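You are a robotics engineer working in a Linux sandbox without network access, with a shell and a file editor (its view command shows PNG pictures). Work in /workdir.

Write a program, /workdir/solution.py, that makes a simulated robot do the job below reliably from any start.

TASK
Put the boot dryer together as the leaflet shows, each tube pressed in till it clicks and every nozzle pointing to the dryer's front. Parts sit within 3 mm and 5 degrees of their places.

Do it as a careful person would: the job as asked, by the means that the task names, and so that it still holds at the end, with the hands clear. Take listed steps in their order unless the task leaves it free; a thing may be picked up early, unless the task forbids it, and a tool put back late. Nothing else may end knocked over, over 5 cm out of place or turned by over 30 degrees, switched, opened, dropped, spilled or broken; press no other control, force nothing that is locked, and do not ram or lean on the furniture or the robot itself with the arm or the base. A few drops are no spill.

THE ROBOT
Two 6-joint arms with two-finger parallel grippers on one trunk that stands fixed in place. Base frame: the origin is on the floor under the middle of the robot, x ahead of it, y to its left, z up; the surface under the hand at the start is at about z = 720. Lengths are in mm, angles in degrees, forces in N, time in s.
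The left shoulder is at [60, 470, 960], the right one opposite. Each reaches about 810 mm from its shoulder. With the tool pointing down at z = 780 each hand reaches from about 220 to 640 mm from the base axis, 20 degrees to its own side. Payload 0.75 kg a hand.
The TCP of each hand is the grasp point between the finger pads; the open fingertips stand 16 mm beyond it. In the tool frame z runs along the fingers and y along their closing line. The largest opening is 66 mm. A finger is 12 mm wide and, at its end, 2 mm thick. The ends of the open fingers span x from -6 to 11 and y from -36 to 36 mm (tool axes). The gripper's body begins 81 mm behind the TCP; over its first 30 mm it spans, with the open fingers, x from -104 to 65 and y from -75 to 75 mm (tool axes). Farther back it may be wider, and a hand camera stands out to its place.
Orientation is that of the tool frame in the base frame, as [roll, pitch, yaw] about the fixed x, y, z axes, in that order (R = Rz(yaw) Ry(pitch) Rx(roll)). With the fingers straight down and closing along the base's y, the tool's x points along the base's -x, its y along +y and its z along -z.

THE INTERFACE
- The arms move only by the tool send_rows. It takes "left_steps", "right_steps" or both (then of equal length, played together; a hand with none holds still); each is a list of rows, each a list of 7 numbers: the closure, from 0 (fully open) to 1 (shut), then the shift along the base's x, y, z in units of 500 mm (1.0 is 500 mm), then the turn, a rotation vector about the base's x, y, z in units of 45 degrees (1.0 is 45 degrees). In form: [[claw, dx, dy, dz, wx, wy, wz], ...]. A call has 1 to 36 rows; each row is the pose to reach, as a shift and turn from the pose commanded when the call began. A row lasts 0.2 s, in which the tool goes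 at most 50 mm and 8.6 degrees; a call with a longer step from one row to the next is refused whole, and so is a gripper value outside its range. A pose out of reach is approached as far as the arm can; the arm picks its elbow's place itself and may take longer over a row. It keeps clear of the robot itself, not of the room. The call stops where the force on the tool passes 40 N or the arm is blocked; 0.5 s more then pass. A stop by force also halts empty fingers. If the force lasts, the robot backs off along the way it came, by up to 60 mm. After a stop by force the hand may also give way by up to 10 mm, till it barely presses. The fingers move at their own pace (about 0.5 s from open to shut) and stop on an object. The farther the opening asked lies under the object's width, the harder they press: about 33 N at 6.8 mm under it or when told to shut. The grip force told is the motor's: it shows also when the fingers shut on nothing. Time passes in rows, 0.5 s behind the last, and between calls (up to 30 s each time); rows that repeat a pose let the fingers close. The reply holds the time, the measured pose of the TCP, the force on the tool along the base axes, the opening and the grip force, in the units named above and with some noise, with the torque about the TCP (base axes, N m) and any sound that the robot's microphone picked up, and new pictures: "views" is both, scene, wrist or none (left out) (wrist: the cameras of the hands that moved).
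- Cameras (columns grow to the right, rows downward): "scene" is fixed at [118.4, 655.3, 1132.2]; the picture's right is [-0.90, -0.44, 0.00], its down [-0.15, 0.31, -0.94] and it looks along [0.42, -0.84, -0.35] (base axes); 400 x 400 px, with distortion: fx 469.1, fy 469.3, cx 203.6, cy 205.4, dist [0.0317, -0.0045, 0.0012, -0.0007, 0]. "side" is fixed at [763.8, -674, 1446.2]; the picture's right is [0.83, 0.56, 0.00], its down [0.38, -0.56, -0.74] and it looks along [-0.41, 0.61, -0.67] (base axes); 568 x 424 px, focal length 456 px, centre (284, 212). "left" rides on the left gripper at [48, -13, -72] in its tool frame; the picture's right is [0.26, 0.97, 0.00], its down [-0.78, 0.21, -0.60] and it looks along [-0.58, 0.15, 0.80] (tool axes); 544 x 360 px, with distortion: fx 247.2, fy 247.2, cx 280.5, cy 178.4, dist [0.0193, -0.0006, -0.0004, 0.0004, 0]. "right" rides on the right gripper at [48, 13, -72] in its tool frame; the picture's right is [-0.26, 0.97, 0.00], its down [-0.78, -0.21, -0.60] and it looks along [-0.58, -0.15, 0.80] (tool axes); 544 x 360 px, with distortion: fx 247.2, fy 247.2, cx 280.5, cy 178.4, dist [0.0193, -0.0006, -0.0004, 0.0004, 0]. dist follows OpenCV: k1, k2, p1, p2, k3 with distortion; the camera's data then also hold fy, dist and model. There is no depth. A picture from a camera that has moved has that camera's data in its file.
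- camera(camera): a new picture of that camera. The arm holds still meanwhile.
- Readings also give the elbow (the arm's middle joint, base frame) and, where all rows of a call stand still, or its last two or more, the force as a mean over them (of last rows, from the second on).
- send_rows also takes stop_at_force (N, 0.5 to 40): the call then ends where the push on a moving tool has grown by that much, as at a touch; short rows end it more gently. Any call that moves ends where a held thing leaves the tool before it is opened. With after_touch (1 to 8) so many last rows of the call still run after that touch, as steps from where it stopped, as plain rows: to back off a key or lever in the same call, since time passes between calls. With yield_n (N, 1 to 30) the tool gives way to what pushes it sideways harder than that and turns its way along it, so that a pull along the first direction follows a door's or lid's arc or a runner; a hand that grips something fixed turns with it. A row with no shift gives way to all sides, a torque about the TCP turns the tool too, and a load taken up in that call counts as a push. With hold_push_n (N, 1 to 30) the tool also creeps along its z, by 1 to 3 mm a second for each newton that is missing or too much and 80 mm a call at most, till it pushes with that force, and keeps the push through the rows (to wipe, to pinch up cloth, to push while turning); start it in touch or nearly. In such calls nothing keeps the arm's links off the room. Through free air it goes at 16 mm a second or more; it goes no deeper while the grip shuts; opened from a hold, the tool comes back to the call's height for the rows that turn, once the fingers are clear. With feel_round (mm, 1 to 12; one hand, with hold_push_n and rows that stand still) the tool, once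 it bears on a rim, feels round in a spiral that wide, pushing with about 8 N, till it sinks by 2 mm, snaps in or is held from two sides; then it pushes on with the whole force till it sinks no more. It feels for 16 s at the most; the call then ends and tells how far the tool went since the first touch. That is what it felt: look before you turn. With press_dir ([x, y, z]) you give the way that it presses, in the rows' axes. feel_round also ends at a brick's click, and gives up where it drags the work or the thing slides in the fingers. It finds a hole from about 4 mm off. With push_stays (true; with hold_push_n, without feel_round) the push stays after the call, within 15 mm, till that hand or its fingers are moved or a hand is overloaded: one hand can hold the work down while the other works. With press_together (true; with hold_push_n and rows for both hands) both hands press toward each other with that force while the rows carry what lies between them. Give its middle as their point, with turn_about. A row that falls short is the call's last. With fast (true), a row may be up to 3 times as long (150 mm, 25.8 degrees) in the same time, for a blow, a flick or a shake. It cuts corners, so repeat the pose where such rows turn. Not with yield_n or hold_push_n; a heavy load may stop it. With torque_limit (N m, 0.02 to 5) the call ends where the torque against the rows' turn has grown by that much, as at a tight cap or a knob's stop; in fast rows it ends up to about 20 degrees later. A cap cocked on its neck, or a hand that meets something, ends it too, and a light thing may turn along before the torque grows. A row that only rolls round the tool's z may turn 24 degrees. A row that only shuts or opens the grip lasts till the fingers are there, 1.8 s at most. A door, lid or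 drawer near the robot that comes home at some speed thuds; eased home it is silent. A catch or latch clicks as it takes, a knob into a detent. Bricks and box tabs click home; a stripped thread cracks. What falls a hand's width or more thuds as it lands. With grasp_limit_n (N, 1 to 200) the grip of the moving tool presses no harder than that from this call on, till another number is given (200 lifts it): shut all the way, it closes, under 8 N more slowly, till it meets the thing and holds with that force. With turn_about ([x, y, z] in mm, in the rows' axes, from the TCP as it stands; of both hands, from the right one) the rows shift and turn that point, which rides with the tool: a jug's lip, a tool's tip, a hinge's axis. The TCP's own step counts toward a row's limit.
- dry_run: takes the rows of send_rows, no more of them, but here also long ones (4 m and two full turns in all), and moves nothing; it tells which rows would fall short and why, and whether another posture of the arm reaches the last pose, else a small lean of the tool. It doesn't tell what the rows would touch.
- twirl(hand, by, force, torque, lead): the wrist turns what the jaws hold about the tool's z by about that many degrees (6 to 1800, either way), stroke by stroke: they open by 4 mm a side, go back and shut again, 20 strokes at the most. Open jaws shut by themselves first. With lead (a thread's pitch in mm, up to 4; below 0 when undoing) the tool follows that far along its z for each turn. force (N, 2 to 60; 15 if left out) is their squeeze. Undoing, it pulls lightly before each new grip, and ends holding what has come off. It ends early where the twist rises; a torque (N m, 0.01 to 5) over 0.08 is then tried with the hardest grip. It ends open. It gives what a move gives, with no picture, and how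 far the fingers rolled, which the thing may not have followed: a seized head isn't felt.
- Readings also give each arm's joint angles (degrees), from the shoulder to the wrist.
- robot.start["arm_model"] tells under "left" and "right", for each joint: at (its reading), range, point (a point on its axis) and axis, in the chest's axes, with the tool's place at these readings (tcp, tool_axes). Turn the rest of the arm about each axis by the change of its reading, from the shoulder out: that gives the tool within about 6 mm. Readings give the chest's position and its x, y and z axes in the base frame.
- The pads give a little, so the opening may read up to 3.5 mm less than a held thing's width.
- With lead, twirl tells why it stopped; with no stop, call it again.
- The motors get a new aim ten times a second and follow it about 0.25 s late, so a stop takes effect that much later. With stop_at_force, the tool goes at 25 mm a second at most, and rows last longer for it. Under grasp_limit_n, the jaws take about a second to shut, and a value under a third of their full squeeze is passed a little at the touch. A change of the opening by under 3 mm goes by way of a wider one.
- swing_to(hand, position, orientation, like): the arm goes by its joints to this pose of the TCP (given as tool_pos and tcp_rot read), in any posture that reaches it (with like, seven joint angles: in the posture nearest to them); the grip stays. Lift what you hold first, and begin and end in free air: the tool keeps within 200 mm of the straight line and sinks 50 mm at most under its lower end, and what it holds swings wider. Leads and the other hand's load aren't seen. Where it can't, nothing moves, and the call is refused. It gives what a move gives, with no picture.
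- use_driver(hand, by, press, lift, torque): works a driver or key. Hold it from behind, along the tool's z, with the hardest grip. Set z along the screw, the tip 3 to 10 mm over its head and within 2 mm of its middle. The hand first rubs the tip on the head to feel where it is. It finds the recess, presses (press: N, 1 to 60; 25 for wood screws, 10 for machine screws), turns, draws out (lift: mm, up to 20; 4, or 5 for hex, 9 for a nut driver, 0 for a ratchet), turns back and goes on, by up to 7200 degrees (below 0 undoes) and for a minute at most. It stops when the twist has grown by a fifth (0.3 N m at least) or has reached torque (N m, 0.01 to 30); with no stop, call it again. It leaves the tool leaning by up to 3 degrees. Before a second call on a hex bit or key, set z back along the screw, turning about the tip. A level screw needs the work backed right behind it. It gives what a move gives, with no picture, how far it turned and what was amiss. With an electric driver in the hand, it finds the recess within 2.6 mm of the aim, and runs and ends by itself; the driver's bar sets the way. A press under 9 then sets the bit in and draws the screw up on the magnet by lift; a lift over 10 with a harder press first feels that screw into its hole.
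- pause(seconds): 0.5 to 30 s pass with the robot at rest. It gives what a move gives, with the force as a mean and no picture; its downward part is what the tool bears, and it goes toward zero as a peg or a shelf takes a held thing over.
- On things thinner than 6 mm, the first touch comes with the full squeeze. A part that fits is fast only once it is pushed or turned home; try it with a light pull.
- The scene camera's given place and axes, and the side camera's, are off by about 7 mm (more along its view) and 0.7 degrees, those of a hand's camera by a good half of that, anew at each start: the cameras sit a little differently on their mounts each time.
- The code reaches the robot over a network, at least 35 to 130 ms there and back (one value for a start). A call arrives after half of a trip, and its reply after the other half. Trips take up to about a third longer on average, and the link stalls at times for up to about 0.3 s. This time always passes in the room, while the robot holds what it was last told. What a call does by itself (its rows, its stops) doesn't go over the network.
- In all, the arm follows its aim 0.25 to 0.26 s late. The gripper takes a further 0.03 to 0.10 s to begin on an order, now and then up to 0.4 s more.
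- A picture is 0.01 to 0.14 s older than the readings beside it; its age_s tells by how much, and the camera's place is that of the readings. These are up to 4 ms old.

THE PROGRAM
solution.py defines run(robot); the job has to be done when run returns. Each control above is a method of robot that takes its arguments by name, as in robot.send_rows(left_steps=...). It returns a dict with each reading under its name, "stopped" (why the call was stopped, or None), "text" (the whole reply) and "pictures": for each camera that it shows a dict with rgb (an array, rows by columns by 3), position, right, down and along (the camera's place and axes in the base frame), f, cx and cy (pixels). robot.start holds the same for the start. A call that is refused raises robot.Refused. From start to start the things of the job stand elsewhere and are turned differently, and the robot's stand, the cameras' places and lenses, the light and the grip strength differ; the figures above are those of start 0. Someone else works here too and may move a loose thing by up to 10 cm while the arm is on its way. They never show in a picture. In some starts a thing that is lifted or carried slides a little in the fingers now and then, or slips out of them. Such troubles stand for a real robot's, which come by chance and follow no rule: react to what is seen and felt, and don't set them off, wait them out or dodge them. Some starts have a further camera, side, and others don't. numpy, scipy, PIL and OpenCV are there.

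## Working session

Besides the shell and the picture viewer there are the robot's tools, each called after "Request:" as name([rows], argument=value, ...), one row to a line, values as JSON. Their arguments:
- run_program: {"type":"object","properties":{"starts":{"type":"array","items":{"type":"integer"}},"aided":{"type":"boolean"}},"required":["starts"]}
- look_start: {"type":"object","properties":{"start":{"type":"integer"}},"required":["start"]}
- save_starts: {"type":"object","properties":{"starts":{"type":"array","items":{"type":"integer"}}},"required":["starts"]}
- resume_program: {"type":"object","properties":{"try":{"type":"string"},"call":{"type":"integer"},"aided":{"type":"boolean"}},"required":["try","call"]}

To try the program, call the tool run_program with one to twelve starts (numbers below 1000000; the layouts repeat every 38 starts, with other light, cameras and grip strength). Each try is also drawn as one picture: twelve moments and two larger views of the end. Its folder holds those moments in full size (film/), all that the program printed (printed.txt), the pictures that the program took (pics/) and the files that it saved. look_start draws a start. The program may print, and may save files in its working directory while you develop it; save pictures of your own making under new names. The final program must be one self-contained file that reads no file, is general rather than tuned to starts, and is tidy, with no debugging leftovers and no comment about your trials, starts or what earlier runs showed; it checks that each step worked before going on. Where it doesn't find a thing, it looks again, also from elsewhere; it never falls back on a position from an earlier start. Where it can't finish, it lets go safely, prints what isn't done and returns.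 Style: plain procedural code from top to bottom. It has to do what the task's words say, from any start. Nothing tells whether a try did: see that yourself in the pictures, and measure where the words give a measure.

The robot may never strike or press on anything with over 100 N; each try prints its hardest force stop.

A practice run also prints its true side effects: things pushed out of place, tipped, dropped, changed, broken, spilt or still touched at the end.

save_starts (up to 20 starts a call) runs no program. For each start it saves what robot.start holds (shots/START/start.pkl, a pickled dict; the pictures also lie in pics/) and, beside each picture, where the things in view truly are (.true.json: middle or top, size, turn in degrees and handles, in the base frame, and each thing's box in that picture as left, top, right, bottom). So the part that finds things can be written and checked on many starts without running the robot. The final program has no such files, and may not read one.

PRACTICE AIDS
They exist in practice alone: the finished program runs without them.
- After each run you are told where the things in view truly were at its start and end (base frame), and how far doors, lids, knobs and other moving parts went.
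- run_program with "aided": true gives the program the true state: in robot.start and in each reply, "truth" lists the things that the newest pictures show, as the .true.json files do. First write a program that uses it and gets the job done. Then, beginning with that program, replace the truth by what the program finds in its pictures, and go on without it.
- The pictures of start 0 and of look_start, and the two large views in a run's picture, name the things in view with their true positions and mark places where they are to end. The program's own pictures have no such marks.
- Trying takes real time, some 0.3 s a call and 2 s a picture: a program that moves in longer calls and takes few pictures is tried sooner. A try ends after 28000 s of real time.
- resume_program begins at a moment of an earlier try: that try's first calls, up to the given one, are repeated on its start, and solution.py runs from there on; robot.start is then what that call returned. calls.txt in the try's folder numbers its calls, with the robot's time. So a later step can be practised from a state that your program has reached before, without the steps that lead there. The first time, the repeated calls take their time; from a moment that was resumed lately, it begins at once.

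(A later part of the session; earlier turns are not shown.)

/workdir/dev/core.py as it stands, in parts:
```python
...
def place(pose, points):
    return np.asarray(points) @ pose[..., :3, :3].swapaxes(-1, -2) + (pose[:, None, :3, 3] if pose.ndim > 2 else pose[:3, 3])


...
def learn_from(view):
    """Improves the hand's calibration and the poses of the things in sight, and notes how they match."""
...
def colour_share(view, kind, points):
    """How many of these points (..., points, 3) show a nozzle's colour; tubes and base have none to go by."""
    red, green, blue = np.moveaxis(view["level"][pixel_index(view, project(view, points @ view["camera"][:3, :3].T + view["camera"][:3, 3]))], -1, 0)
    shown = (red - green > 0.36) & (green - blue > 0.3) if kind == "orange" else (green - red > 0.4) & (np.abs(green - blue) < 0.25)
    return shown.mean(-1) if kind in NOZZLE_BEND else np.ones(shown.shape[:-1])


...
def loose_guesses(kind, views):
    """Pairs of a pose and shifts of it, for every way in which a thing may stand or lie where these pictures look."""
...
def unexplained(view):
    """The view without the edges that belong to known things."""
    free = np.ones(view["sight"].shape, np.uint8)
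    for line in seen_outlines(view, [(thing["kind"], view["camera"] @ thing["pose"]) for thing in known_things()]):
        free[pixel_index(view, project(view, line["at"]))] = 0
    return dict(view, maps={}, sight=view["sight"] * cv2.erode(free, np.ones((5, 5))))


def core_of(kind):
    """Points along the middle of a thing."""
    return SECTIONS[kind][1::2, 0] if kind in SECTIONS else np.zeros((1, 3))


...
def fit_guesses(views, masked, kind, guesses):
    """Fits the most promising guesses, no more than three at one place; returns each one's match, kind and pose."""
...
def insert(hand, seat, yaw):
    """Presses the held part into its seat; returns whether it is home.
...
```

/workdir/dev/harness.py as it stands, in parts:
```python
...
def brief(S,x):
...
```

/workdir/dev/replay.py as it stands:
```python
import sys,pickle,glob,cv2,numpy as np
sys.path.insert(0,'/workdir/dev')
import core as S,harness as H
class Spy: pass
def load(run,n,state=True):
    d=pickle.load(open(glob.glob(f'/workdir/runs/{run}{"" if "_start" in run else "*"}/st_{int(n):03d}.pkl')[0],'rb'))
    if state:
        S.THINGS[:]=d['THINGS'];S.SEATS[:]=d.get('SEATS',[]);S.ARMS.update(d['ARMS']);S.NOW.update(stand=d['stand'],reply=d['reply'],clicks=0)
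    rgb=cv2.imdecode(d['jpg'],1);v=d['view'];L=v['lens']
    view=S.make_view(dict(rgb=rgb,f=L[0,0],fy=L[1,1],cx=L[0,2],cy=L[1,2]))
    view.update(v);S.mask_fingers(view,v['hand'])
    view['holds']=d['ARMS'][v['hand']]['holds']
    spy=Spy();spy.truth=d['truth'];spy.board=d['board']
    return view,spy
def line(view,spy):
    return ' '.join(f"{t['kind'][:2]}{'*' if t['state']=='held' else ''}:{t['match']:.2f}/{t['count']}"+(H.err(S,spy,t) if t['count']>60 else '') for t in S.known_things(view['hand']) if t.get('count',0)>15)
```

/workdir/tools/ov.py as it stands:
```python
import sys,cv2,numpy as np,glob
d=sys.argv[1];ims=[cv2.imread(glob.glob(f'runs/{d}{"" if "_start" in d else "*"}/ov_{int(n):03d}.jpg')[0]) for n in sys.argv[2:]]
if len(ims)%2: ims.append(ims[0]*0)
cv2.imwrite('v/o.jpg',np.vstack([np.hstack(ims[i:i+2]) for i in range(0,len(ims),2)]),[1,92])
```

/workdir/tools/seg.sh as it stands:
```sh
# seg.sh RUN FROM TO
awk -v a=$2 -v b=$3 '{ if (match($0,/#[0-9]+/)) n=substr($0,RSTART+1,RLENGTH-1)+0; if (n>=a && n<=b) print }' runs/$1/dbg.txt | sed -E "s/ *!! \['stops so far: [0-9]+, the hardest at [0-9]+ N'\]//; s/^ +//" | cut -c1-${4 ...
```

View /workdir/v/o.jpg

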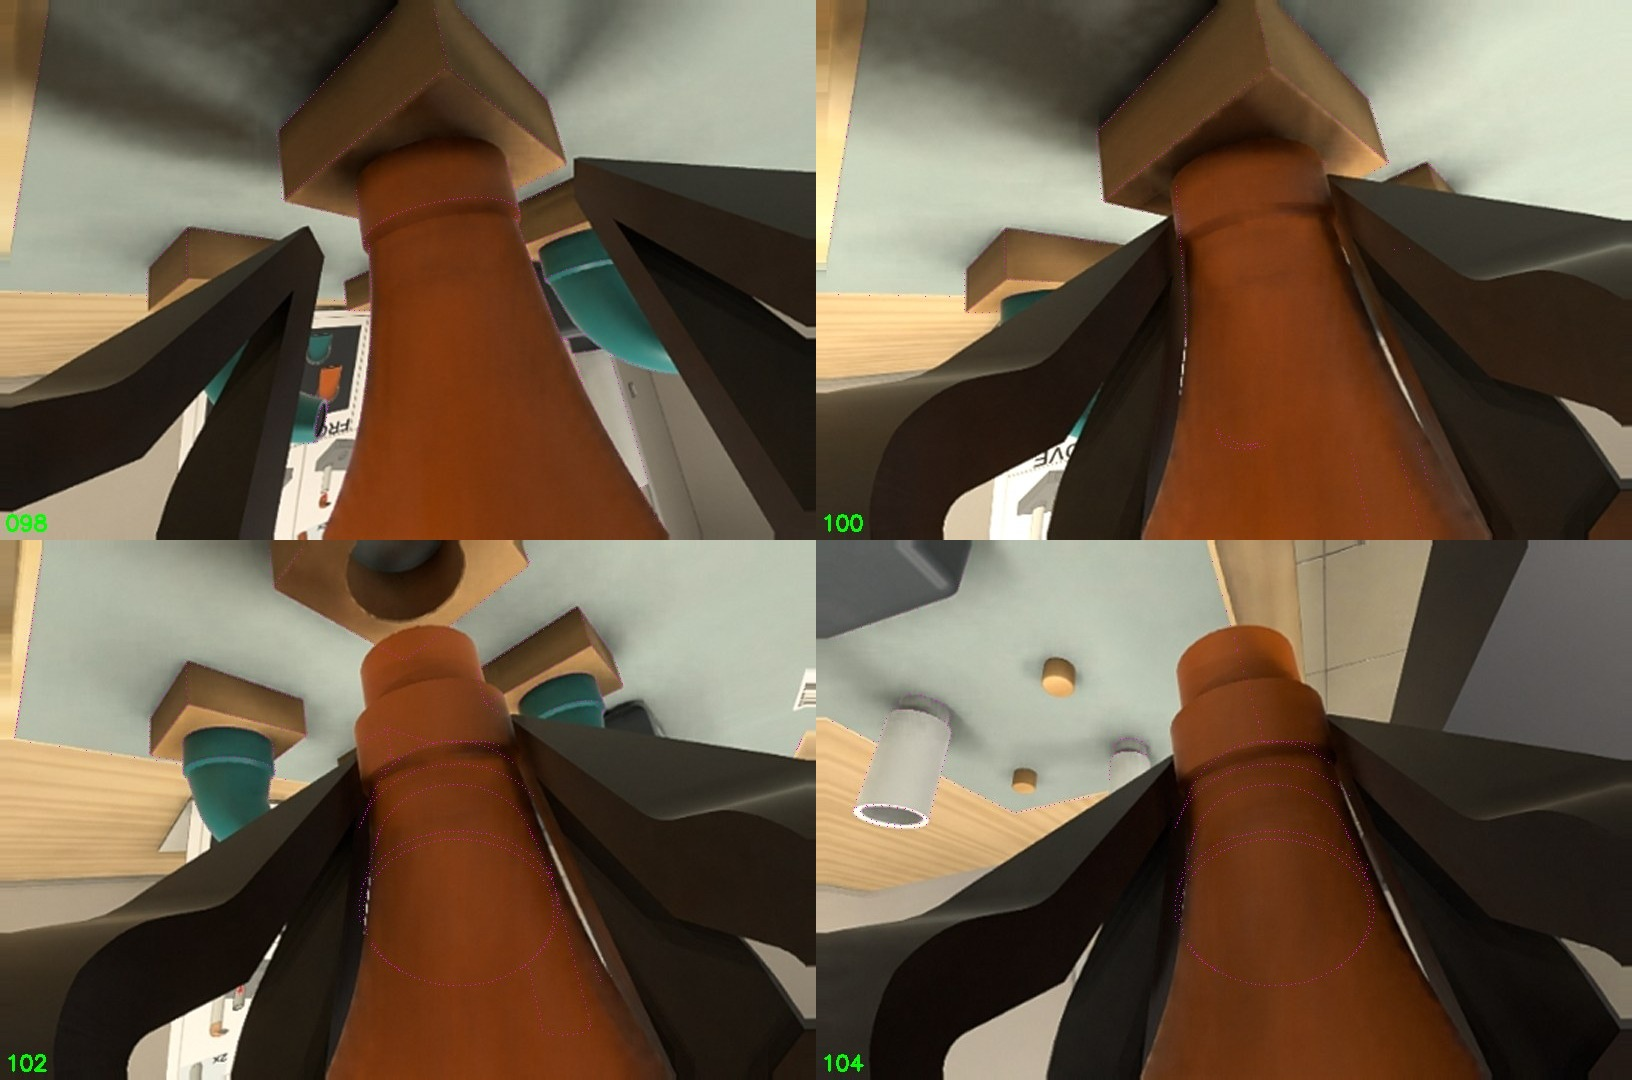

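```bash
cd /workdir; sh tools/seg.sh 017_start54 126 150 | grep 'look \|look_over'; python3 tools/ov.py 017_start54 125 131 135 $(grep ' look ' runs/017_start54/dbg.txt | sed -E 's/ *#([0-9]+).*/\1/' | awk '$1>135' | uniq | sed -n 2p)
```

```text
#129 look l  [0.6 -0.0 0.4 -0.0 -0.2 0.1] bo:0.62/199 ba:0.74/298(-0,-1,0 y0.1) lo:0.83/35 sh:0.71/83(-1,-1,0) te:0.75/58 lo:0.77/47 sh:0.80/75(-1,-2,0) or:0.73/42 te:0.70/32
> look_over [-141.3 203.9 30.0] -22.31 cpu 119
#132 look l  [-0.4 0.4 -0.2 -0.0 0.0 -0.0] bo:0.74/152 ba:0.73/170(-0,-1,0 y0.1) lo:0.74/97(-0,-1,-1) sh:0.69/77(-1,-1,0) sh:0.70/37
> look_over [-120.0 130.0 30.0] -40 cpu 130
#135 look l  [-0.0 0.2 -0.1 -0.1 -0.0 0.0] bo:0.58/140 ba:0.71/471(-0,-1,0 y0.0) lo:0.65/107(-0,-1,-1) lo:0.74/89(-0,-1,-1) sh:0.71/89(-1,-2,0) or:0.79/27
> look_over [-130.0 330.0 30.0] -40 cpu 143
#138 look l  [0.3 -0.7 -0.3 -0.1 0.0 -0.0] bo:0.88/161 ba:0.77/152 lo:0.76/76(-0,-1,-1) sh:0.61/73(-1,-1,0) lo:0.84/16 sh:0.74/93(-1,-2,0)
> look_over [0.0 270.0 30.0] -75 cpu 154
#141 look l  [0.1 -0.2 -0.4 -0.1 0.0 0.1] bo:0.67/148 ba:0.79/352(-0,-1,0 y-0.0) lo:0.84/101(-0,-1,-1) sh:0.68/90(-1,-1,0) te:0.75/50 lo:0.85/28 sh:0.75/105(-1,-2,0) or:0.68/22 te:0.64/17
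> look_over [0.0 270.0 30.0] -15 cpu 164
#144 look l  [-0.1 -0.2 -0.0 -0.1 0.1 -0.0] bo:0.90/65 ba:0.82/62(-0,-1,0 y-0.0) sh:0.67/91(-1,-2,0) sh:0.73/107(-1,-2,0)
> look_over [90.0 130.0 30.0] -20 cpu 173
#147 look l  [-0.3 0.0 0.2 0.0 0.2 0.0] bo:0.75/67 ba:0.69/307(-0,-1,0 y-0.0) lo:0.81/78(-0,-1,-1) sh:0.81/108(-1,-2,0) lo:0.80/20 or:0.82/16
> look_over [0.0 0.0 30.0] 0 cpu 180Traceback (most recent call last):
  File "/workdir/tools/ov.py", line 2, in <module>
    d=sys.argv[1];ims=[cv2.imread(glob.glob(f'runs/{d}{"" if "_start" in d else "*"}/ov_{int(n):03d}.jpg')[0]) for n in sys.argv[2:]]
                                  ~~~~~~~~~~~~~~~~~~~~~~~~~~~~~~~~~~~~~~~~~~~~~~~~~~~~~~~~~~~~~~~~~~~~~~~~^^^
IndexError: list index out of range
```

```bash
cd /workdir; python3 tools/ov.py 017_start54 129 132 135 138
```

```text
(no output)
```

View /workdir/v/o.jpg

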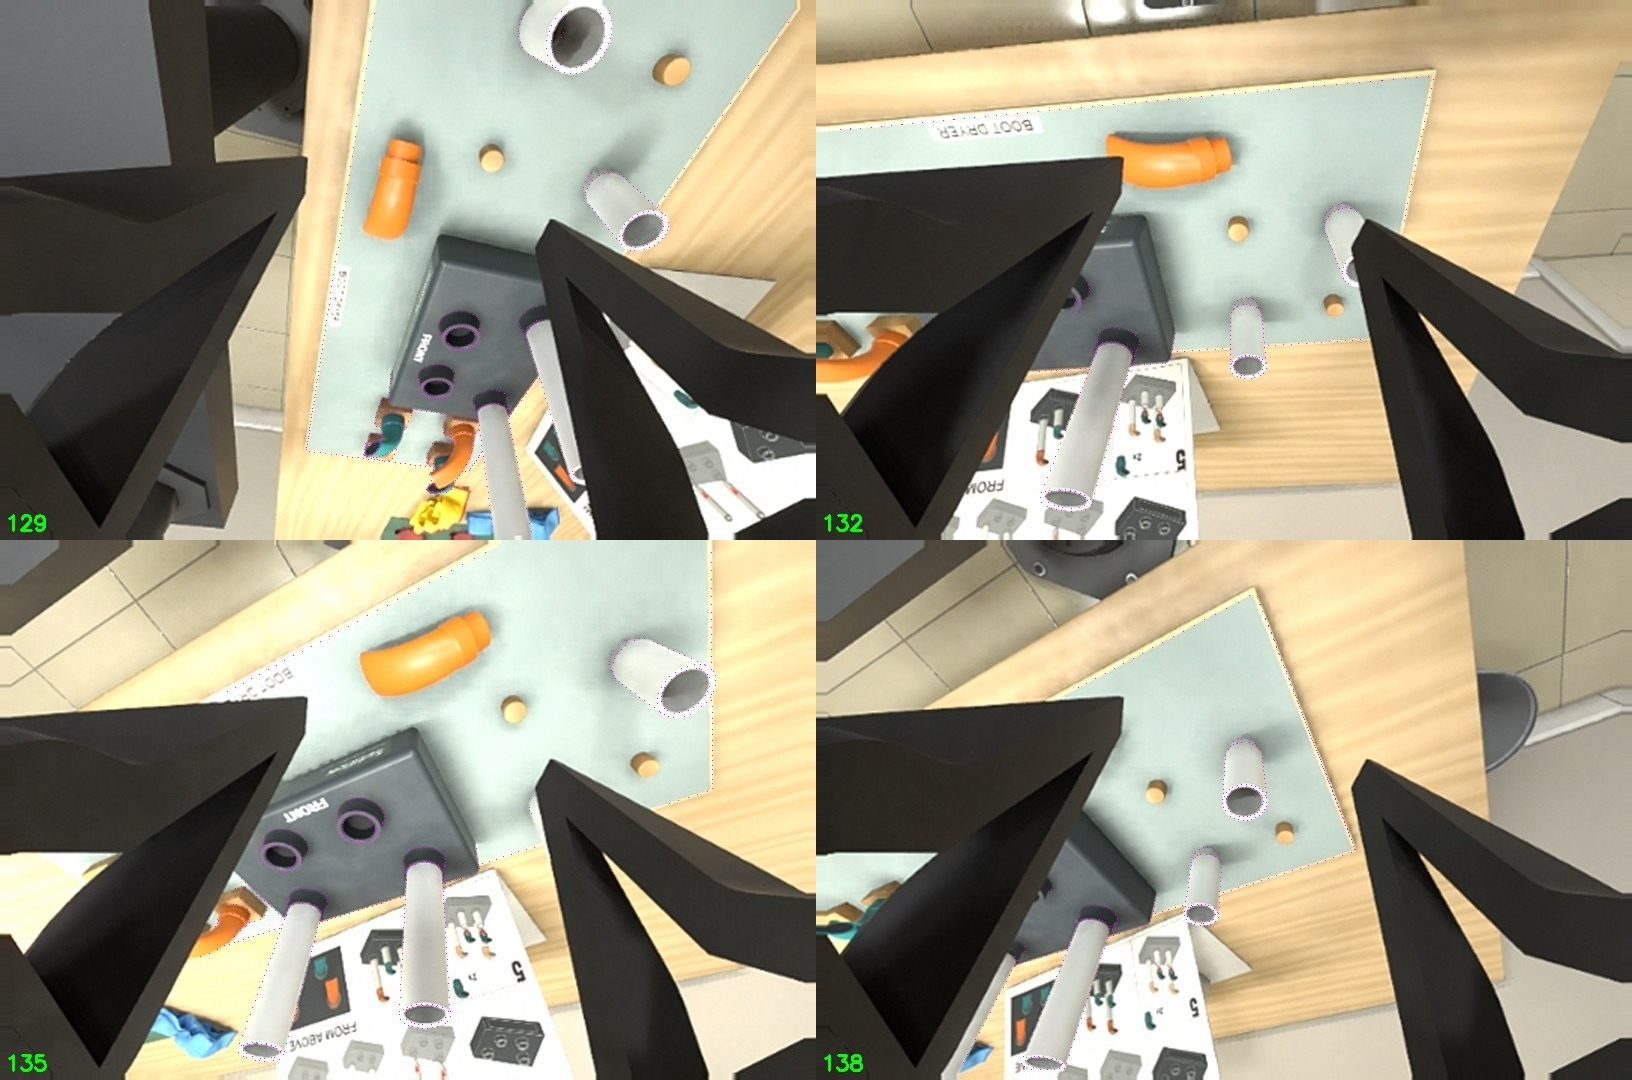

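```bash
cd /workdir; cat > tools/refind.py <<'E'
"""refind.py RUN kind n1 n2 ...: loose search on saved views"""
import sys,time;sys.path.insert(0,'/workdir/dev')
import replay as R,core as S,harness as H,numpy as np
run,kind=sys.argv[1:3];views=[]
for n in sys.argv[3:]:
    v,spy=R.load(run,n);S.learn_from(v);views.append(v)
print([(u['name'],(u['centre']-spy.board).round(),u['yaw'],u['tilt']) for u in spy.truth if kind in u['name']])
t=time.process_time();masked=[S.unexplained(v) for v in views];g=S.loose_guesses(kind,views)
for m,k,p in sorted(S.fit_guesses(views,masked,kind,g),key=lambda f:-f[0]): print(f'{m:.2f}',H.brief(S,p),S.place(p,S.core_of(kind)).mean(0),[round(float(S.colour_share(v,kind,S.place(p,S.core_of(kind)))),2) for v in views])
print(len(g),time.process_time()-t)
E
python3 tools/refind.py 017_start54 orange 129 132; python3 - <<'E'
import sys;sys.path.insert(0,'/workdir/dev')
import replay as R,core as S,numpy as np
for n,pts in ((129,[(262,130),(258,145),(268,110)]),(132,[(235,108),(215,105),(250,105)]),(135,[(280,80),(260,88),(300,68)])):
    v,_=R.load('017_start54',n)
    for x,y in pts: print(n,v['rgb'][y,x],(-np.diff(v['level'][y,x])).round(2).tolist())
E
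```

```text
[('orange nozzle', array([41.0, -225.0, 50.0]), -55.0, 0), ('orange nozzle', array([-141.0, 160.0, 18.0]), -2.0, 65)]
0.38 [-127.2 194.1 1.1]y1t1 [-140.7 194.6 56.4] [0.67, 0.83]
0.26 [-142.0 195.3 -0.2]y112t3 [-134.4 184.7 55.2] [0.83, 0.17]
0.22 [-140.4 193.4 -3.2]y86t8 [-138.4 187.3 53.4] [0.67, 0.33]
0.21 [-123.4 209.2 15.1]y63t66 [-128.5 153.5 25.6] [0.83, 0.5]
0.19 [-131.8 105.9 22.8]y-15t88 [-129.9 162.7 25.5] [1.0, 0.83]
0.09 [-138.7 208.3 13.6]y64t64 [-153.9 154.8 25.6] [0.17, 0.17]
960 7.272515675999999
129 [255 229 172] [0.10999999940395355, 0.27000001072883606]
129 [255 184  88] [0.30000001192092896, 0.6399999856948853]
129 [255 169  77] [0.3700000047683716, 0.6600000262260437]
132 [255 222 158] [0.11999999731779099, 0.3100000023841858]
132 [255 188  89] [0.2800000011920929, 0.6499999761581421]
132 [255 206 136] [0.20000000298023224, 0.3799999952316284]
135 [255 255 202] [0.0, 0.2199999988079071]
135 [254 199  84] [0.2199999988079071, 0.7400000095367432]
135 [255 225 145] [0.11999999731779099, 0.4000000059604645]
```

```bash
cd /workdir; grep -v ' mv \| look ' runs/017_start44/dbg.txt | cut -c1-180 | grep -v 'look_over\|choose_seat\|finds\|< work_on\|let_go' | sed -n '3,120p'; grep '!! \[' runs/017_start44/dbg.txt | grep -v "\['stops so far: 1, the hardest at 40 N'\]" | cut -c1-300
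```

```text
 < survey 4 = True  
> work_on seat[41.7 -74.9 57.9] cpu 30
> grasp plan(6.0 left long@[54.8 320.2 -0.4] h138 t80 rel-90) cpu 34
> set_down plan(6.0 left long@[55.1 320.4 -0.1] h138 t80 rel-90) cpu 51
 < hover left seat[41.7 -75.0 57.9] 60 = True [0.1 -0.4 29.5] 
 < lower left seat[41.7 -75.0 57.9] 60 = True [-0.6 -1.2 18.8] 
 < lower left seat[41.7 -75.0 57.9] 60 = True [1.8 1.0 1.9] 
 < insert left seat[41.7 -75.0 57.9] 60 = True [1.8 1.0 1.9] 
 < sits_right seat[41.7 -75.0 57.9] long@[43.7 -74.3 59.6] 2.35 = True  [1.9 0.7 1.7] yaw 60.3 lean 0.5
> work_on seat[41.8 75.0 58.0] cpu 58
> grasp plan(1.2 left long@[-61.2 214.8 -0.4] h42 t60 rel20) cpu 60
> set_down plan(1.2 left long@[-60.0 215.9 -0.5] h42 t60 rel20) cpu 69
 < hover left seat[41.0 75.2 58.0] 270 = True [0.3 -0.3 30.3] 
 < lower left seat[41.7 75.4 58.0] 270 = True [1.2 -0.4 0.3] 
 < insert left seat[41.7 75.4 58.0] 270 = True [1.2 -0.4 0.3] 
 < sits_right seat[42.1 75.0 58.0] long@[41.7 75.3 58.1] 2.35 = True  [-0.4 0.2 0.1] yaw -88.9 lean 0.3
> work_on seat? cpu 79
> grasp plan(3.0 right orange@[-61.2 -319.7 2.2] h34 t70 rel20) cpu 84
> set_down plan(3.0 right orange@[-60.0 -317.9 2.3] h34 t70 rel20) cpu 95
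 < hover right seat[42.2 75.2 198.0] 0 = True [-1.7 0.5 32.3] 
 < lower right seat[42.8 75.2 198.0] 0 = True [0.1 0.0 0.5] 
 < insert right seat[42.8 75.2 198.0] 0 = True [0.2 -0.1 0.3] 
> turn_to right seat[43.0 75.4 198.2] 0 cpu 103
 < turn_to right seat[43.0 75.4 198.2] 0 = None [0.2 -0.1 0.3] 
 < sits_right seat[43.3 75.1 198.2] orange@[43.6 74.9 198.2] 2.35 = True  [0.3 -0.2 -0.1] yaw 1.0 lean 0.1
> work_on seat? cpu 103
> grasp plan(11.1 right orange@[55.6 -213.2 2.3] h38 t20 rel0) cpu 109
> set_down plan(11.1 right orange@[55.5 -214.6 1.6] h38 t20 rel0) cpu 115
 < hover right seat[42.0 -74.9 198.1] 40 = True [-0.6 0.6 27.8] 
 < lower right seat[42.2 -74.8 198.3] 40 = True [0.2 -0.1 7.5] 
 < lower right seat[42.1 -74.7 198.4] 40 = True [-0.1 -0.2 9.3] 
 < lower right seat[41.9 -74.9 198.4] 40 = True [0.2 0.1 10.9] 
 < lower right seat[43.1 -78.0 198.5] 40 = True [2.8 1.1 -1.4] 
 < insert right seat[42.2 -74.8 198.3] 40 = True [2.6 0.7 -0.8] 
> turn_to right seat[43.1 -78.0 198.6] 40 cpu 128
 < turn_to right seat[43.1 -78.0 198.6] 40 = None [2.6 0.7 -0.8] 
 < sits_right seat[43.0 -78.3 198.6] orange@[43.8 -77.5 197.4] 2.35 = False  [0.7 0.8 -1.2] yaw 36.5 lean 0.2
> work_on seat[43.0 -78.3 198.6] cpu 129
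> grasp plan(0.9 right orange@[43.8 -77.5 197.4] h28 t80 rel60) cpu 130
 < lower right seat[42.8 -78.1 198.3] 36.33 = True [0.7 1.3 -0.1] 
 < insert right seat[42.8 -78.1 198.3] 36.33 = True [0.4 0.3 -0.3] 
 < choose_turn plan(0.9 right orange@[42.8 -77.3 198.5] h28 t80 rel60) 36.33 = 0  
> turn_to right seat[43.2 -77.6 198.6] 0 cpu 136
 < lower right seat[43.4 -77.6 198.6] 0 = True [-0.0 -0.3 -0.9] 
 < turn_to right seat[43.2 -77.6 198.6] 0 = None [-0.0 -0.3 -0.9] 
 < sits_right seat[43.3 -77.6 198.6] orange@[44.6 -76.1 198.6] 2.50 = True  [1.3 1.6 0.1] yaw 0.9 lean 0.5
> work_on seat[-37.8 -45.0 58.6] cpu 139
> grasp plan(1.0 left short@[-61.4 320.4 -0.8] h42 t50 rel40) cpu 142
> set_down plan(1.0 left short@[-61.1 320.7 -0.4] h42 t50 rel40) cpu 152
 < hover left seat[-37.8 -45.0 58.6] 300 = True [-0.8 1.1 26.2] 
 < lower left seat[-38.1 -45.2 58.4] 300 = True [-0.7 0.0 0.2] 
 < insert left seat[-38.1 -45.2 58.4] 300 = True [-0.7 0.0 0.2] 
 < sits_right seat[-38.4 -45.4 58.5] short@[-39.0 -45.3 58.5] 2.35 = True  [-0.6 0.1 -0.0] yaw -59.9 lean 0.5
> work_on seat[-35.3 44.5 58.4] cpu 163
> grasp plan(1.0 left short@[54.0 215.3 -0.7] h42 t50 rel-60) cpu 164
> set_down plan(1.0 left short@[54.7 215.6 -0.5] h42 t50 rel-60) cpu 172
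 < hover left seat[-35.5 44.6 58.5] 50 = True [-0.6 0.5 27.5] 
 < lower left seat[-35.2 44.6 58.5] 50 = True [-0.0 0.2 12.9] 
 < lower left seat[-35.4 44.8 58.5] 50 = True [0.3 -0.1 0.0] 
 < insert left seat[-35.2 44.6 58.5] 50 = True [0.3 -0.1 0.0] 
 < sits_right seat[-35.2 44.8 58.6] short@[-35.6 44.8 58.6] 2.35 = True  [-0.4 -0.1 -0.0] yaw 50.0 lean 0.7
> work_on seat? cpu 186
> grasp plan(1.1 right teal@[-60.3 -214.4 2.4] h31 t50 rel0) cpu 190
 !! FAILED check_load right 2
 < sits_right seat[-35.1 44.6 133.5] teal@[-59.4 -215.6 1.7] 2.35 = False  [-14.3 -260.9 -131.9] yaw -22.7 lean 0.5
> work_on seat[-35.1 44.6 133.5] cpu 194
> grasp plan(1.7 right teal@[-59.4 -215.6 1.7] h30 t60 rel0) cpu 198
 !! FAILED go_straight right [-61.3 -212.9 79.6]y155t120 0.30
 !! FAILED check_load right 1.50
 !! FAILED lift right
 < sits_right seat[-34.9 44.2 133.5] teal@[-59.6 -214.3 44.1] 2.50 = False  [-14.4 -259.2 -89.3] yaw -21.4 lean 0.9
> survey 2 cpu 202
 < survey 2 = False  
> work_on seat[-35.1 44.0 133.3] cpu 368
> grasp plan(1.5 right teal@[55.2 -319.9 2.5] h34 t50 rel0) cpu 370
> set_down plan(1.5 right teal@[55.1 -320.6 2.2] h34 t50 rel0) cpu 377
 < hover right seat[-35.1 44.0 133.3] 0 = True [-0.6 0.3 30.1] 
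 < lower right seat[-35.0 44.0 133.1] 0 = True [0.7 0.4 -0.0] 
 < insert right seat[-35.0 44.0 133.1] 0 = True [0.5 0.3 -0.2] 
> turn_to right seat[-35.3 44.2 133.3] 0 cpu 385
 < turn_to right seat[-35.3 44.2 133.3] 0 = None [0.5 0.3 -0.2] 
 < sits_right seat[-35.3 44.3 133.3] teal@[-34.5 44.2 132.5] 2.65 = True  [0.8 -0.0 -0.7] yaw -0.2 lean 0.5
> survey 2 cpu 386
 < survey 2 = False  
> work_on seat? cpu 572
> survey 4 cpu 572
 < survey 4 = False  
> survey 2 cpu 615
 < survey 2 = False  
> work_on seat[-38.1 -46.3 133.2] cpu 801
> survey 4 cpu 801
 < survey 4 = False  
END cpu 847 wall 2995
    #62 mv l 137.0 2 [552.6 -112.9 933.9] F [-0.6 2.3 6.8] w 34.3 q [  56   61   44 -100   25  100]  !! ['heard: snap']
    #100 mv l 197.4 2 [554.5 39.0 828.4] F [-12.9 11.6 11.3] w 34.9 q [  31   52   72   79   36 -107]  !! ['heard: snap']
    #200 mv r 368.0 3 [563.2 -107.7 968.2] F [8.0 1.2 17.9] w 35.6 q [35 40 50  2 66 -2] {'hold_push_n': 10, 'feel_round': 4, 'press_dir': [0, 0, -1]} !! ['the right tool went since the first touch: [0.5, -3.1, -1.3]']
    #208 mv r 376.1 3 [557.7 -101.6 959.6] F [1.3 0.0 2.9] w 55.6 q [36 41 50  3 66 -2]  !! ['stops so far: 1, the hardest at 40 N', 'stopped in row 1 (right hand): the force on the tool passed its limit at 40 N (the readings are from after the stop); the commanded pose is now the measured one']
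    #270 mv l 478.6 2 [477.6 -82.3 834.4] F [-7.5 11.9 6.8] w 35.1 q [ 61  58  53 -54  39  71]  !! ['heard: snap', 'stops so far: 1, the hardest at 40 N']
    #312 mv l 547.1 2 [481.4 5.3 834.7] F [-7.1 7.4 9.1] w 35.9 q [ 59  48  75 -70  42  98]  !! ['heard: snap', 'stops so far: 1, the hardest at 40 N']
    #339 mv r 599.8 9 [455.7 -247.9 805.2] F [0.3 0.6 -0.2] w 0.0 q [ 51  36 112 -81  56 143]  !! ['stops so far: 1, the hardest at 40 N', 'stopped in row 9 (right hand): the held thing left the tool; the commanded pose is now the measured one']
```

```bash
cd /workdir; sh tools/seg.sh 017_start44 174 212 230; echo; sh tools/seg.sh 017_start44 318 352 230
```

```text
#174 mv r 326.8 2 [561.1 -105.3 983.9] F [-1.1 -0.6 0.1] w 35.6 q [35 45 38  4 77 -5]  
#175 mv r 327.8 2 [561.9 -105.5 979.0] F [13.3 8.7 0.1] w 35.6 q [35 45 39  4 76 -5]  
#176 mv r 328.8 2 [562.0 -105.6 976.3] F [21.1 14.4 3.7] w 35.6 q [35 45 39  4 76 -5]  
#177 mv r 329.8 2 [562.1 -105.4 972.4] F [22.1 15.7 3.1] w 35.6 q [35 45 40  4 75 -5]  
#178 mv r 330.7 2 [562.0 -105.6 969.8] F [20.9 15.1 3.0] w 35.6 q [35 44 41  4 75 -5]  
#179 mv r 331.7 2 [562.2 -105.5 969.9] F [14.6 10.6 1.9] w 35.6 q [35 44 42  4 74 -5]  
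#180 mv r 332.7 2 [562.2 -105.4 969.8] F [17.4 13.0 6.1] w 35.6 q [35 44 42  4 73 -5]  
#181 mv r 333.6 2 [562.2 -105.5 969.9] F [15.7 11.4 6.6] w 35.6 q [35 44 43  4 73 -5]  
#182 mv r 334.4 1 [561.7 -105.6 977.4] F [-8.1 -5.3 -6.1] w 35.6 q [35 43 42  4 74 -5]  
< lower right seat[42.2 -74.8 198.3] 40 = True [0.2 -0.1 7.5] 
#183 look r  [-0.1 -0.0 -0.2 -0.0 0.1 0.0] bo:0.85/38 ba:0.81/254(0,0,0 y0.0) lo:0.83/102(0,0,-1) lo:0.83/59 sh:0.57/42 or*:0.77/80(0,-0,-1 y0.8 t0/1)
#184 mv r 336.2 2 [562.1 -104.9 973.8] F [-18.2 -11.9 -3.9] w 35.6 q [35 45 39  4 76 -5]  
#185 mv r 337.2 2 [562.5 -105.0 971.8] F [8.4 5.1 3.0] w 35.6 q [35 45 40  4 76 -5]  
#186 mv r 338.2 2 [562.5 -104.9 969.8] F [18.2 13.0 5.2] w 35.6 q [35 44 41  4 74 -5]  
#187 mv r 339.1 2 [562.5 -105.0 969.8] F [17.5 12.1 5.0] w 35.6 q [35 44 42  4 74 -5]  
#188 mv r 340.1 2 [562.4 -105.0 969.8] F [15.8 10.4 6.8] w 35.6 q [35 44 42  4 73 -5]  
#189 mv r 341.1 2 [562.4 -105.1 969.8] F [14.0 9.8 8.6] w 35.6 q [35 44 43  4 73 -5]  
#190 mv r 342.1 2 [562.4 -105.1 969.8] F [13.2 9.2 9.3] w 35.6 q [35 43 44  4 72 -5]  
#191 mv r 342.8 1 [561.2 -105.8 979.3] F [-13.6 -9.3 -5.0] w 35.6 q [35 43 42  4 74 -5]  
< lower right seat[42.1 -74.7 198.4] 40 = True [-0.1 -0.2 9.3] 
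#192 look r  [0.0 0.0 -0.1 0.0 0.0 0.0] bo:0.87/38 ba:0.81/255(0,0,0 y-0.0) lo:0.81/104(-0,0,-1) lo:0.83/60 sh:0.56/40 or*:0.73/83(-0,-0,-1 y1.1 t0/1)
#193 mv r 344.7 2 [562.2 -105.0 969.8] F [-16.1 -11.6 -3.3] w 35.6 q [35 45 40  4 75 -5]  
#194 mv r 345.7 2 [562.7 -104.9 969.7] F [13.3 9.1 9.6] w 35.6 q [35 45 41  4 74 -5]  
#195 mv r 346.6 2 [562.5 -105.1 969.7] F [15.8 11.3 7.9] w 35.6 q [35 44 42  4 73 -5]  
#196 mv r 347.6 2 [562.4 -105.2 969.7] F [14.4 9.1 8.6] w 35.6 q [35 44 43  4 73 -5]  
#197 mv r 348.6 2 [562.4 -105.2 969.6] F [12.2 8.3 10.1] w 35.6 q [35 43 43  4 72 -5]  
#198 mv r 349.3 1 [561.5 -105.3 980.7] F [-13.9 -10.7 -5.2] w 35.6 q [35 43 41  4 74 -5]  
< lower right seat[41.9 -74.9 198.4] 40 = True [0.2 0.1 10.9] 
#199 look r  [-0.0 0.0 0.0 0.1 0.0 -0.0] bo:0.88/38 ba:0.79/260(0,0,0 y0.0) lo:0.79/108(0,0,-1) lo:0.80/61(0,0,-1) sh:0.57/40 or*:0.73/80(-0,0,-1 y0.8 t0/1)
#200 mv r 368.0 3 [563.2 -107.7 968.2] F [8.0 1.2 17.9] w 35.6 q [35 40 50  2 66 -2] {'hold_push_n': 10, 'feel_round': 4, 'press_dir': [0, 0, -1]} !! ['the right tool went since the first touch: [0.5, -3.1, -1.3]']
#201 look r  [-0.1 0.0 0.0 0.0 -0.0 0.0] bo:0.89/28 ba:0.80/241(1,0,0 y0.2) lo:0.84/84(0,1,-0) lo:0.83/64(-0,1,-1) sh:0.62/62(-1,1,-0) or*:0.71/45
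#202 mv r 369.9 2 [563.3 -107.6 968.1] F [6.4 -0.9 20.3] w 35.6 q [35 40 50  2 66 -2]  
#203 mv r 370.9 2 [563.3 -107.6 968.0] F [6.5 -1.7 22.7] w 35.6 q [35 40 51  2 65 -2]  
#204 mv r 371.8 2 [563.4 -107.5 967.9] F [-6.7 -10.1 20.5] w 35.6 q [35 40 51  2 65 -2]  
#205 mv r 372.8 2 [563.9 -107.5 967.2] F [3.6 -3.8 29.3] w 35.6 q [35 40 52  2 64 -2]  
#206 mv r 373.6 1 [563.4 -107.6 967.5] F [-9.7 -12.8 14.2] w 35.6 q [35 40 51  2 65 -2]  
< lower right seat[43.1 -78.0 198.5] 40 = True [2.8 1.1 -1.4] 
#207 look r  [0.0 -0.0 -0.0 0.0 -0.0 -0.0] bo:0.88/28 ba:0.80/238(0,0,1 y0.2) lo:0.84/83(0,1,-0) lo:0.81/64(-0,1,-1) sh:0.64/59 or*:0.66/44
#207 look r  [0.1 0.0 -0.0 0.0 -0.0 -0.0] bo:0.87/28 ba:0.73/250(0,0,1 y0.2) lo:0.65/95(0,1,-0) lo:0.82/64(-0,1,-1) sh:0.64/59 or*:0.38/62(0,0,-2 y1.4 t3/0)
< insert right seat[42.2 -74.8 198.3] 40 = True [2.6 0.7 -0.8] 
> turn_to right seat[43.1 -78.0 198.6] 40 cpu 128
< turn_to right seat[43.1 -78.0 198.6] 40 = None [2.6 0.7 -0.8] 
> let_go right cpu 128
#208 mv r 376.1 3 [557.7 -101.6 959.6] F [1.3 0.0 2.9] w 55.6 q [36 41 50  3 66 -2]  !! ['stops so far: 1, the hardest at 40 N', 'stopped in row 1 (right hand): the force on the tool passed its limit at 40 N (the readings are from
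#209 mv r 378.1 7 [540.7 -116.0 1016.6] F [6.7 5.4 -3.4] w 65.9 q [35 35 50  3 72 -2]
#210 look r  [0.1 0.1 0.0 0.0 -0.0 0.0] bo:0.88/36 ba:0.80/194(0,0,1 y0.2) lo:0.84/61(0,1,-0) lo:0.80/47 sh:0.61/55 or:0.76/377(1,1,-1 y-0.3)
< sits_right seat[43.0 -78.3 198.6] orange@[43.8 -77.5 197.4] 2.35 = False  [0.7 0.8 -1.2] yaw 36.5 lean 0.2
< work_on seat? = True  
> work_on seat[43.0 -78.3 198.6] cpu 129
> grasp plan(0.9 right orange@[43.8 -77.5 197.4] h28 t80 rel60) cpu 130
#211 mv r 388.8 23 [527.5 -192.3 1113.5] F [1.1 0.0 2.8] w 65.9 q [   9   27   76   86   82 -111]
#212 look r  [0.0 0.0 0.0 0.0 0.0 0.0] 

#318 mv r 570.2 20 [426.5 -205.8 941.6] F [0.0 0.3 3.6] w 65.7 q [ 54  12 115 -70  50 136]
#319 look r  [-0.6 0.1 0.3 0.0 -0.0 -0.1] bo:0.87/162 ba:0.80/84(-1,0,1 y-0.1) lo:0.79/48 or:0.81/36 te:0.69/114(-0,-0,0 y-1.6)
#320 mv r 572.4 6 [409.7 -226.4 805.5] F [-2.6 -4.0 3.8] w 65.7 q [ 55  30 115 -70  50 136]
#321 look r  [-0.3 -0.0 0.4 0.1 0.1 -0.0] bo:0.77/324 te:0.80/291(-0,-1,0 y0.9) te:0.69/72(-0,-0,0 y-1.6)
#322 mv r 574.3 4 [431.5 -239.9 782.3] F [-4.5 -4.4 4.2] w 65.7 q [ 51  35 113 -73  49 137]
#323 look r  [-0.0 -0.2 0.1 -0.0 -0.1 -0.0] bo:0.73/318 te:0.85/381(0,-1,0 y0.5) te:0.61/18
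#324 mv r 576.1 4 [455.6 -249.1 761.2] F [-4.5 -3.4 5.2] w 65.7 q [ 48  40 110 -78  47 140]
#325 look r  [0.4 -0.3 -0.1 -0.0 0.0 0.0] bo:0.61/299 te:0.83/472(0,-1,0 y0.2)
#326 mv r 578.0 3 [457.0 -245.5 762.7] F [-3.2 -1.8 7.1] w 56.2 q [ 48  40 110 -79  47 138]
!! FAILED check_load right 2
> let_go right cpu 194
#327 mv r 579.3 3 [456.5 -247.6 761.7] F [-4.2 -5.0 4.3] w 66.2 q [ 48  40 110 -78  47 140]
#328 mv r 581.3 7 [410.6 -224.8 801.7] F [5.7 5.9 -7.4] w 66.2 q [ 55  32 114 -70  52 136]
#329 look r  [0.1 -0.2 0.0 0.0 -0.0 -0.0] bo:0.78/323 te:0.85/289(1,-1,-0 y0.1) te:0.72/50
< sits_right seat[-35.1 44.6 133.5] teal@[-59.4 -215.6 1.7] 2.35 = False  [-14.3 -260.9 -131.9] yaw -22.7 lean 0.5
< work_on seat? = True  
> work_on seat[-35.1 44.6 133.5] cpu 194
> grasp plan(1.7 right teal@[-59.4 -215.6 1.7] h30 t60 rel0) cpu 198
#330 mv r 588.4 4 [404.7 -223.8 796.5] F [0.3 -0.7 3.8] w 66.2 q [ 59  36 114 -76  59 147]
#331 mv r 589.4 2 [403.5 -227.4 791.7] F [-1.7 -4.2 4.2] w 66.2 q [ 59  37 114 -76  60 147]
#332 look r  [0.4 -0.4 0.0 0.0 -0.1 -0.1] bo:0.71/341 ba:0.83/19 te:0.87/284(1,-1,-0 y-0.2) te:0.67/27
#333 mv r 591.2 4 [428.4 -238.0 778.0] F [-3.8 -4.4 5.3] w 66.2 q [ 55  40 112 -80  59 149]
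#334 look r  [0.3 -0.2 -0.2 -0.0 -0.0 -0.0] bo:0.63/353 te:0.88/352(0,-1,-0 y-0.2) te:0.64/23
#335 mv r 593.1 4 [453.6 -249.3 760.4] F [-4.8 -3.5 5.5] w 66.2 q [ 51  44 110 -85  57 149]
#336 look r  [0.5 -0.4 0.0 -0.0 0.0 0.0] bo:0.51/305 te:0.87/435(0,-1,0 y-0.1)
#337 mv r 595.5 3 [456.0 -248.1 763.3] F [-4.8 -0.9 8.8] w 35.7 q [ 51  44 109 -85  57 149]
#338 look r  [0.4 -0.4 0.3 0.1 -0.1 0.0] bo:0.50/345 ba:0.62/17 te*:0.84/390(0,-1,-1 y0.1 t1/1)
#339 mv r 599.8 9 [455.7 -247.9 805.2] F [0.3 0.6 -0.2] w 0.0 q [ 51  36 112 -81  56 143]  !! ['stops so far: 1, the hardest at 40 N', 'stopped in row 9 (right hand): the held thing left the tool; the commanded pose is now the mea
!! FAILED go_straight right [-61.3 -212.9 79.6]y155t120 0.30
!! FAILED check_load right 1.50
!! FAILED lift right
> let_go right cpu 202
#340 mv r 601.3 3 [455.7 -247.8 805.2] F [-0.7 -1.7 0.3] w 65.6 q [ 51  36 112 -81  56 143]
#341 mv r 603.3 7 [405.5 -222.4 830.9] F [4.1 6.9 -7.0] w 65.6 q [ 59  31 114 -73  61 140]
< sits_right seat[-34.9 44.2 133.5] teal@[-59.6 -214.3 44.1] 2.50 = False  [-14.4 -259.2 -89.3] yaw -21.4 lean 0.9
< work_on seat[-35.1 44.6 133.5] = True  
> survey 2 cpu 202
> look_over [-59.6 -214.3 30.0] -6.33 cpu 202
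#342 mv r 609.3 21 [396.2 -230.4 1003.3] F [0.3 0.1 -4.5] w 65.6 q [34 11 86  2 83 47]
#343 mv r 610.3 2 [396.2 -229.8 1001.3] F [11.2 7.7 2.1] w 65.6 q [34 11 87  3 81 45]
#344 look r  [-0.1 -0.0 0.1 0.0 0.0 0.0] bo:0.80/335 ba:0.75/133(-1,-0,1 y-0.2) sh:0.88/72(-0,0,-0) te:0.58/98(-0,0,0 y-1.5)
> look_over [-59.6 -214.3 30.0] 63.67 cpu 204
#345 mv r 615.2 14 [428.0 -299.1 999.2] F [9.0 4.3 -1.1] w 65.6 q [ 23  10  88   4  82 -37]
#346 mv r 616.2 2 [427.1 -298.3 1001.5] F [10.8 4.9 2.2] w 65.6 q [ 24  10  89   2  81 -35]
#347 look r  [-0.2 -0.3 0.1 -0.0 0.0 -0.1] bo:0.85/327 ba:0.74/479(-1,-0,1 y-0.1) lo:0.73/80(-0,-1,-0) sh:0.82/80(-0,-0,-0) lo:0.73/59 sh:0.65/58 or:0.71/45 te:0.66/102(-0,0,0 y-1.5)
finds teal 168 cpu 209 0.13[-58.1 -212.5 3.6]y7t6 0.05[-60.3 -213.2 0.9]y-51t3 0.00[57.7 -214.4 2.3]y177t4 0.00[57.8 -213.9 2.3]y-170t4 0.00[-58.3 -318.9 0.5]y147t3 0.00[-58.8 -318.5 0.5]y162t1
finds teal 480 cpu 214 0.35[-55.6 -204.9 17.7]y19t71 0.32[-55.8 -198.2 16.9]y3t71 0.30[-140.0 -193.6 19.0]y165t72 0.26[-120.1 -211.1 -0.3]y-98t7 0.15[-69.6 -189.1 0.0]y45t1
> look_over [0.0 -270.0 30.0] 75 cpu 214
#348 mv r 628.5 6 [497.3 -361.5 998.0] F [-9.5 -1.2 -1.9] w 65.6 q [ 13  18  77   2  84 -56]
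#349 mv r 629.5 2 [497.7 -358.8 999.0] F [-6.4 -0.9 -2.4] w 65.6 q [ 14  18  77   2  84 -56]
#350 look r  [-0.2 -0.1 -0.0 -0.0 0.1 0.0] bo:0.89/311 ba:0.77/313(-1,-0,1 y-0.1) lo:0.81/75(-0,-1,-0) sh:0.79/45 lo:0.72/25 sh:0.70/29 or:0.69/40 te:0.71/111(-0,0,0 y-1.5)
finds teal 168 cpu 221 0.05[-60.5 -213.7 -0.3]y-52t2 0.00[53.6 -214.4 0.7]y-133t2 0.00[58.3 -213.6 2.4]y-178t6 0.00[58.4 -214.6 1.9]y179t5 0.00[-55.9 -319.1 -1.3]y160t5 0.00[-60.2 -316.6 -1.9]y-63t1
finds teal 576 cpu 228 0.42[-120.3 -193.4 -1.7]y96t1 0.42[-118.7 -193.3 -1.3]y96t1 0.35[-122.8 -193.8 -1.6]y109t4
> look_over [0.0 -270.0 30.0] 15 cpu 228
#351 mv r 646.2 13 [455.6 -309.0 1001.8] F [12.9 4.5 1.2] w 65.6 q [22 14 83  1 84 12]
#352 mv r 647.1 2 [456.2 -309.4 1000.6] F [12.3 5.5 1.4] w 65.6 q [21 14 83  2 83 12]
```

```bash
cd /workdir; python3 tools/ov.py 017_start44 336 344 347 350; python3 tools/refind.py 017_start44 teal 344 347
```

```text
[('teal nozzle', array([50.0, -314.0, 42.0]), -138.0, 0), ('teal nozzle', array([-104.0, -194.0, 28.0]), -96.0, 96)]
0.34 [-55.6 -204.9 17.6]y19t71 [-105.2 -194.0 25.9] [1.0, 1.0]
0.34 [-55.7 -198.2 17.0]y2t71 [-106.3 -194.1 25.4] [1.0, 1.0]
0.31 [-139.9 -193.4 18.9]y164t71 [-89.1 -194.3 27.2] [1.0, 1.0]
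0.27 [-120.0 -211.5 -0.4]y-99t7 [-123.8 -199.7 49.5] [1.0, 0.67]
480 4.7741630310000005
```

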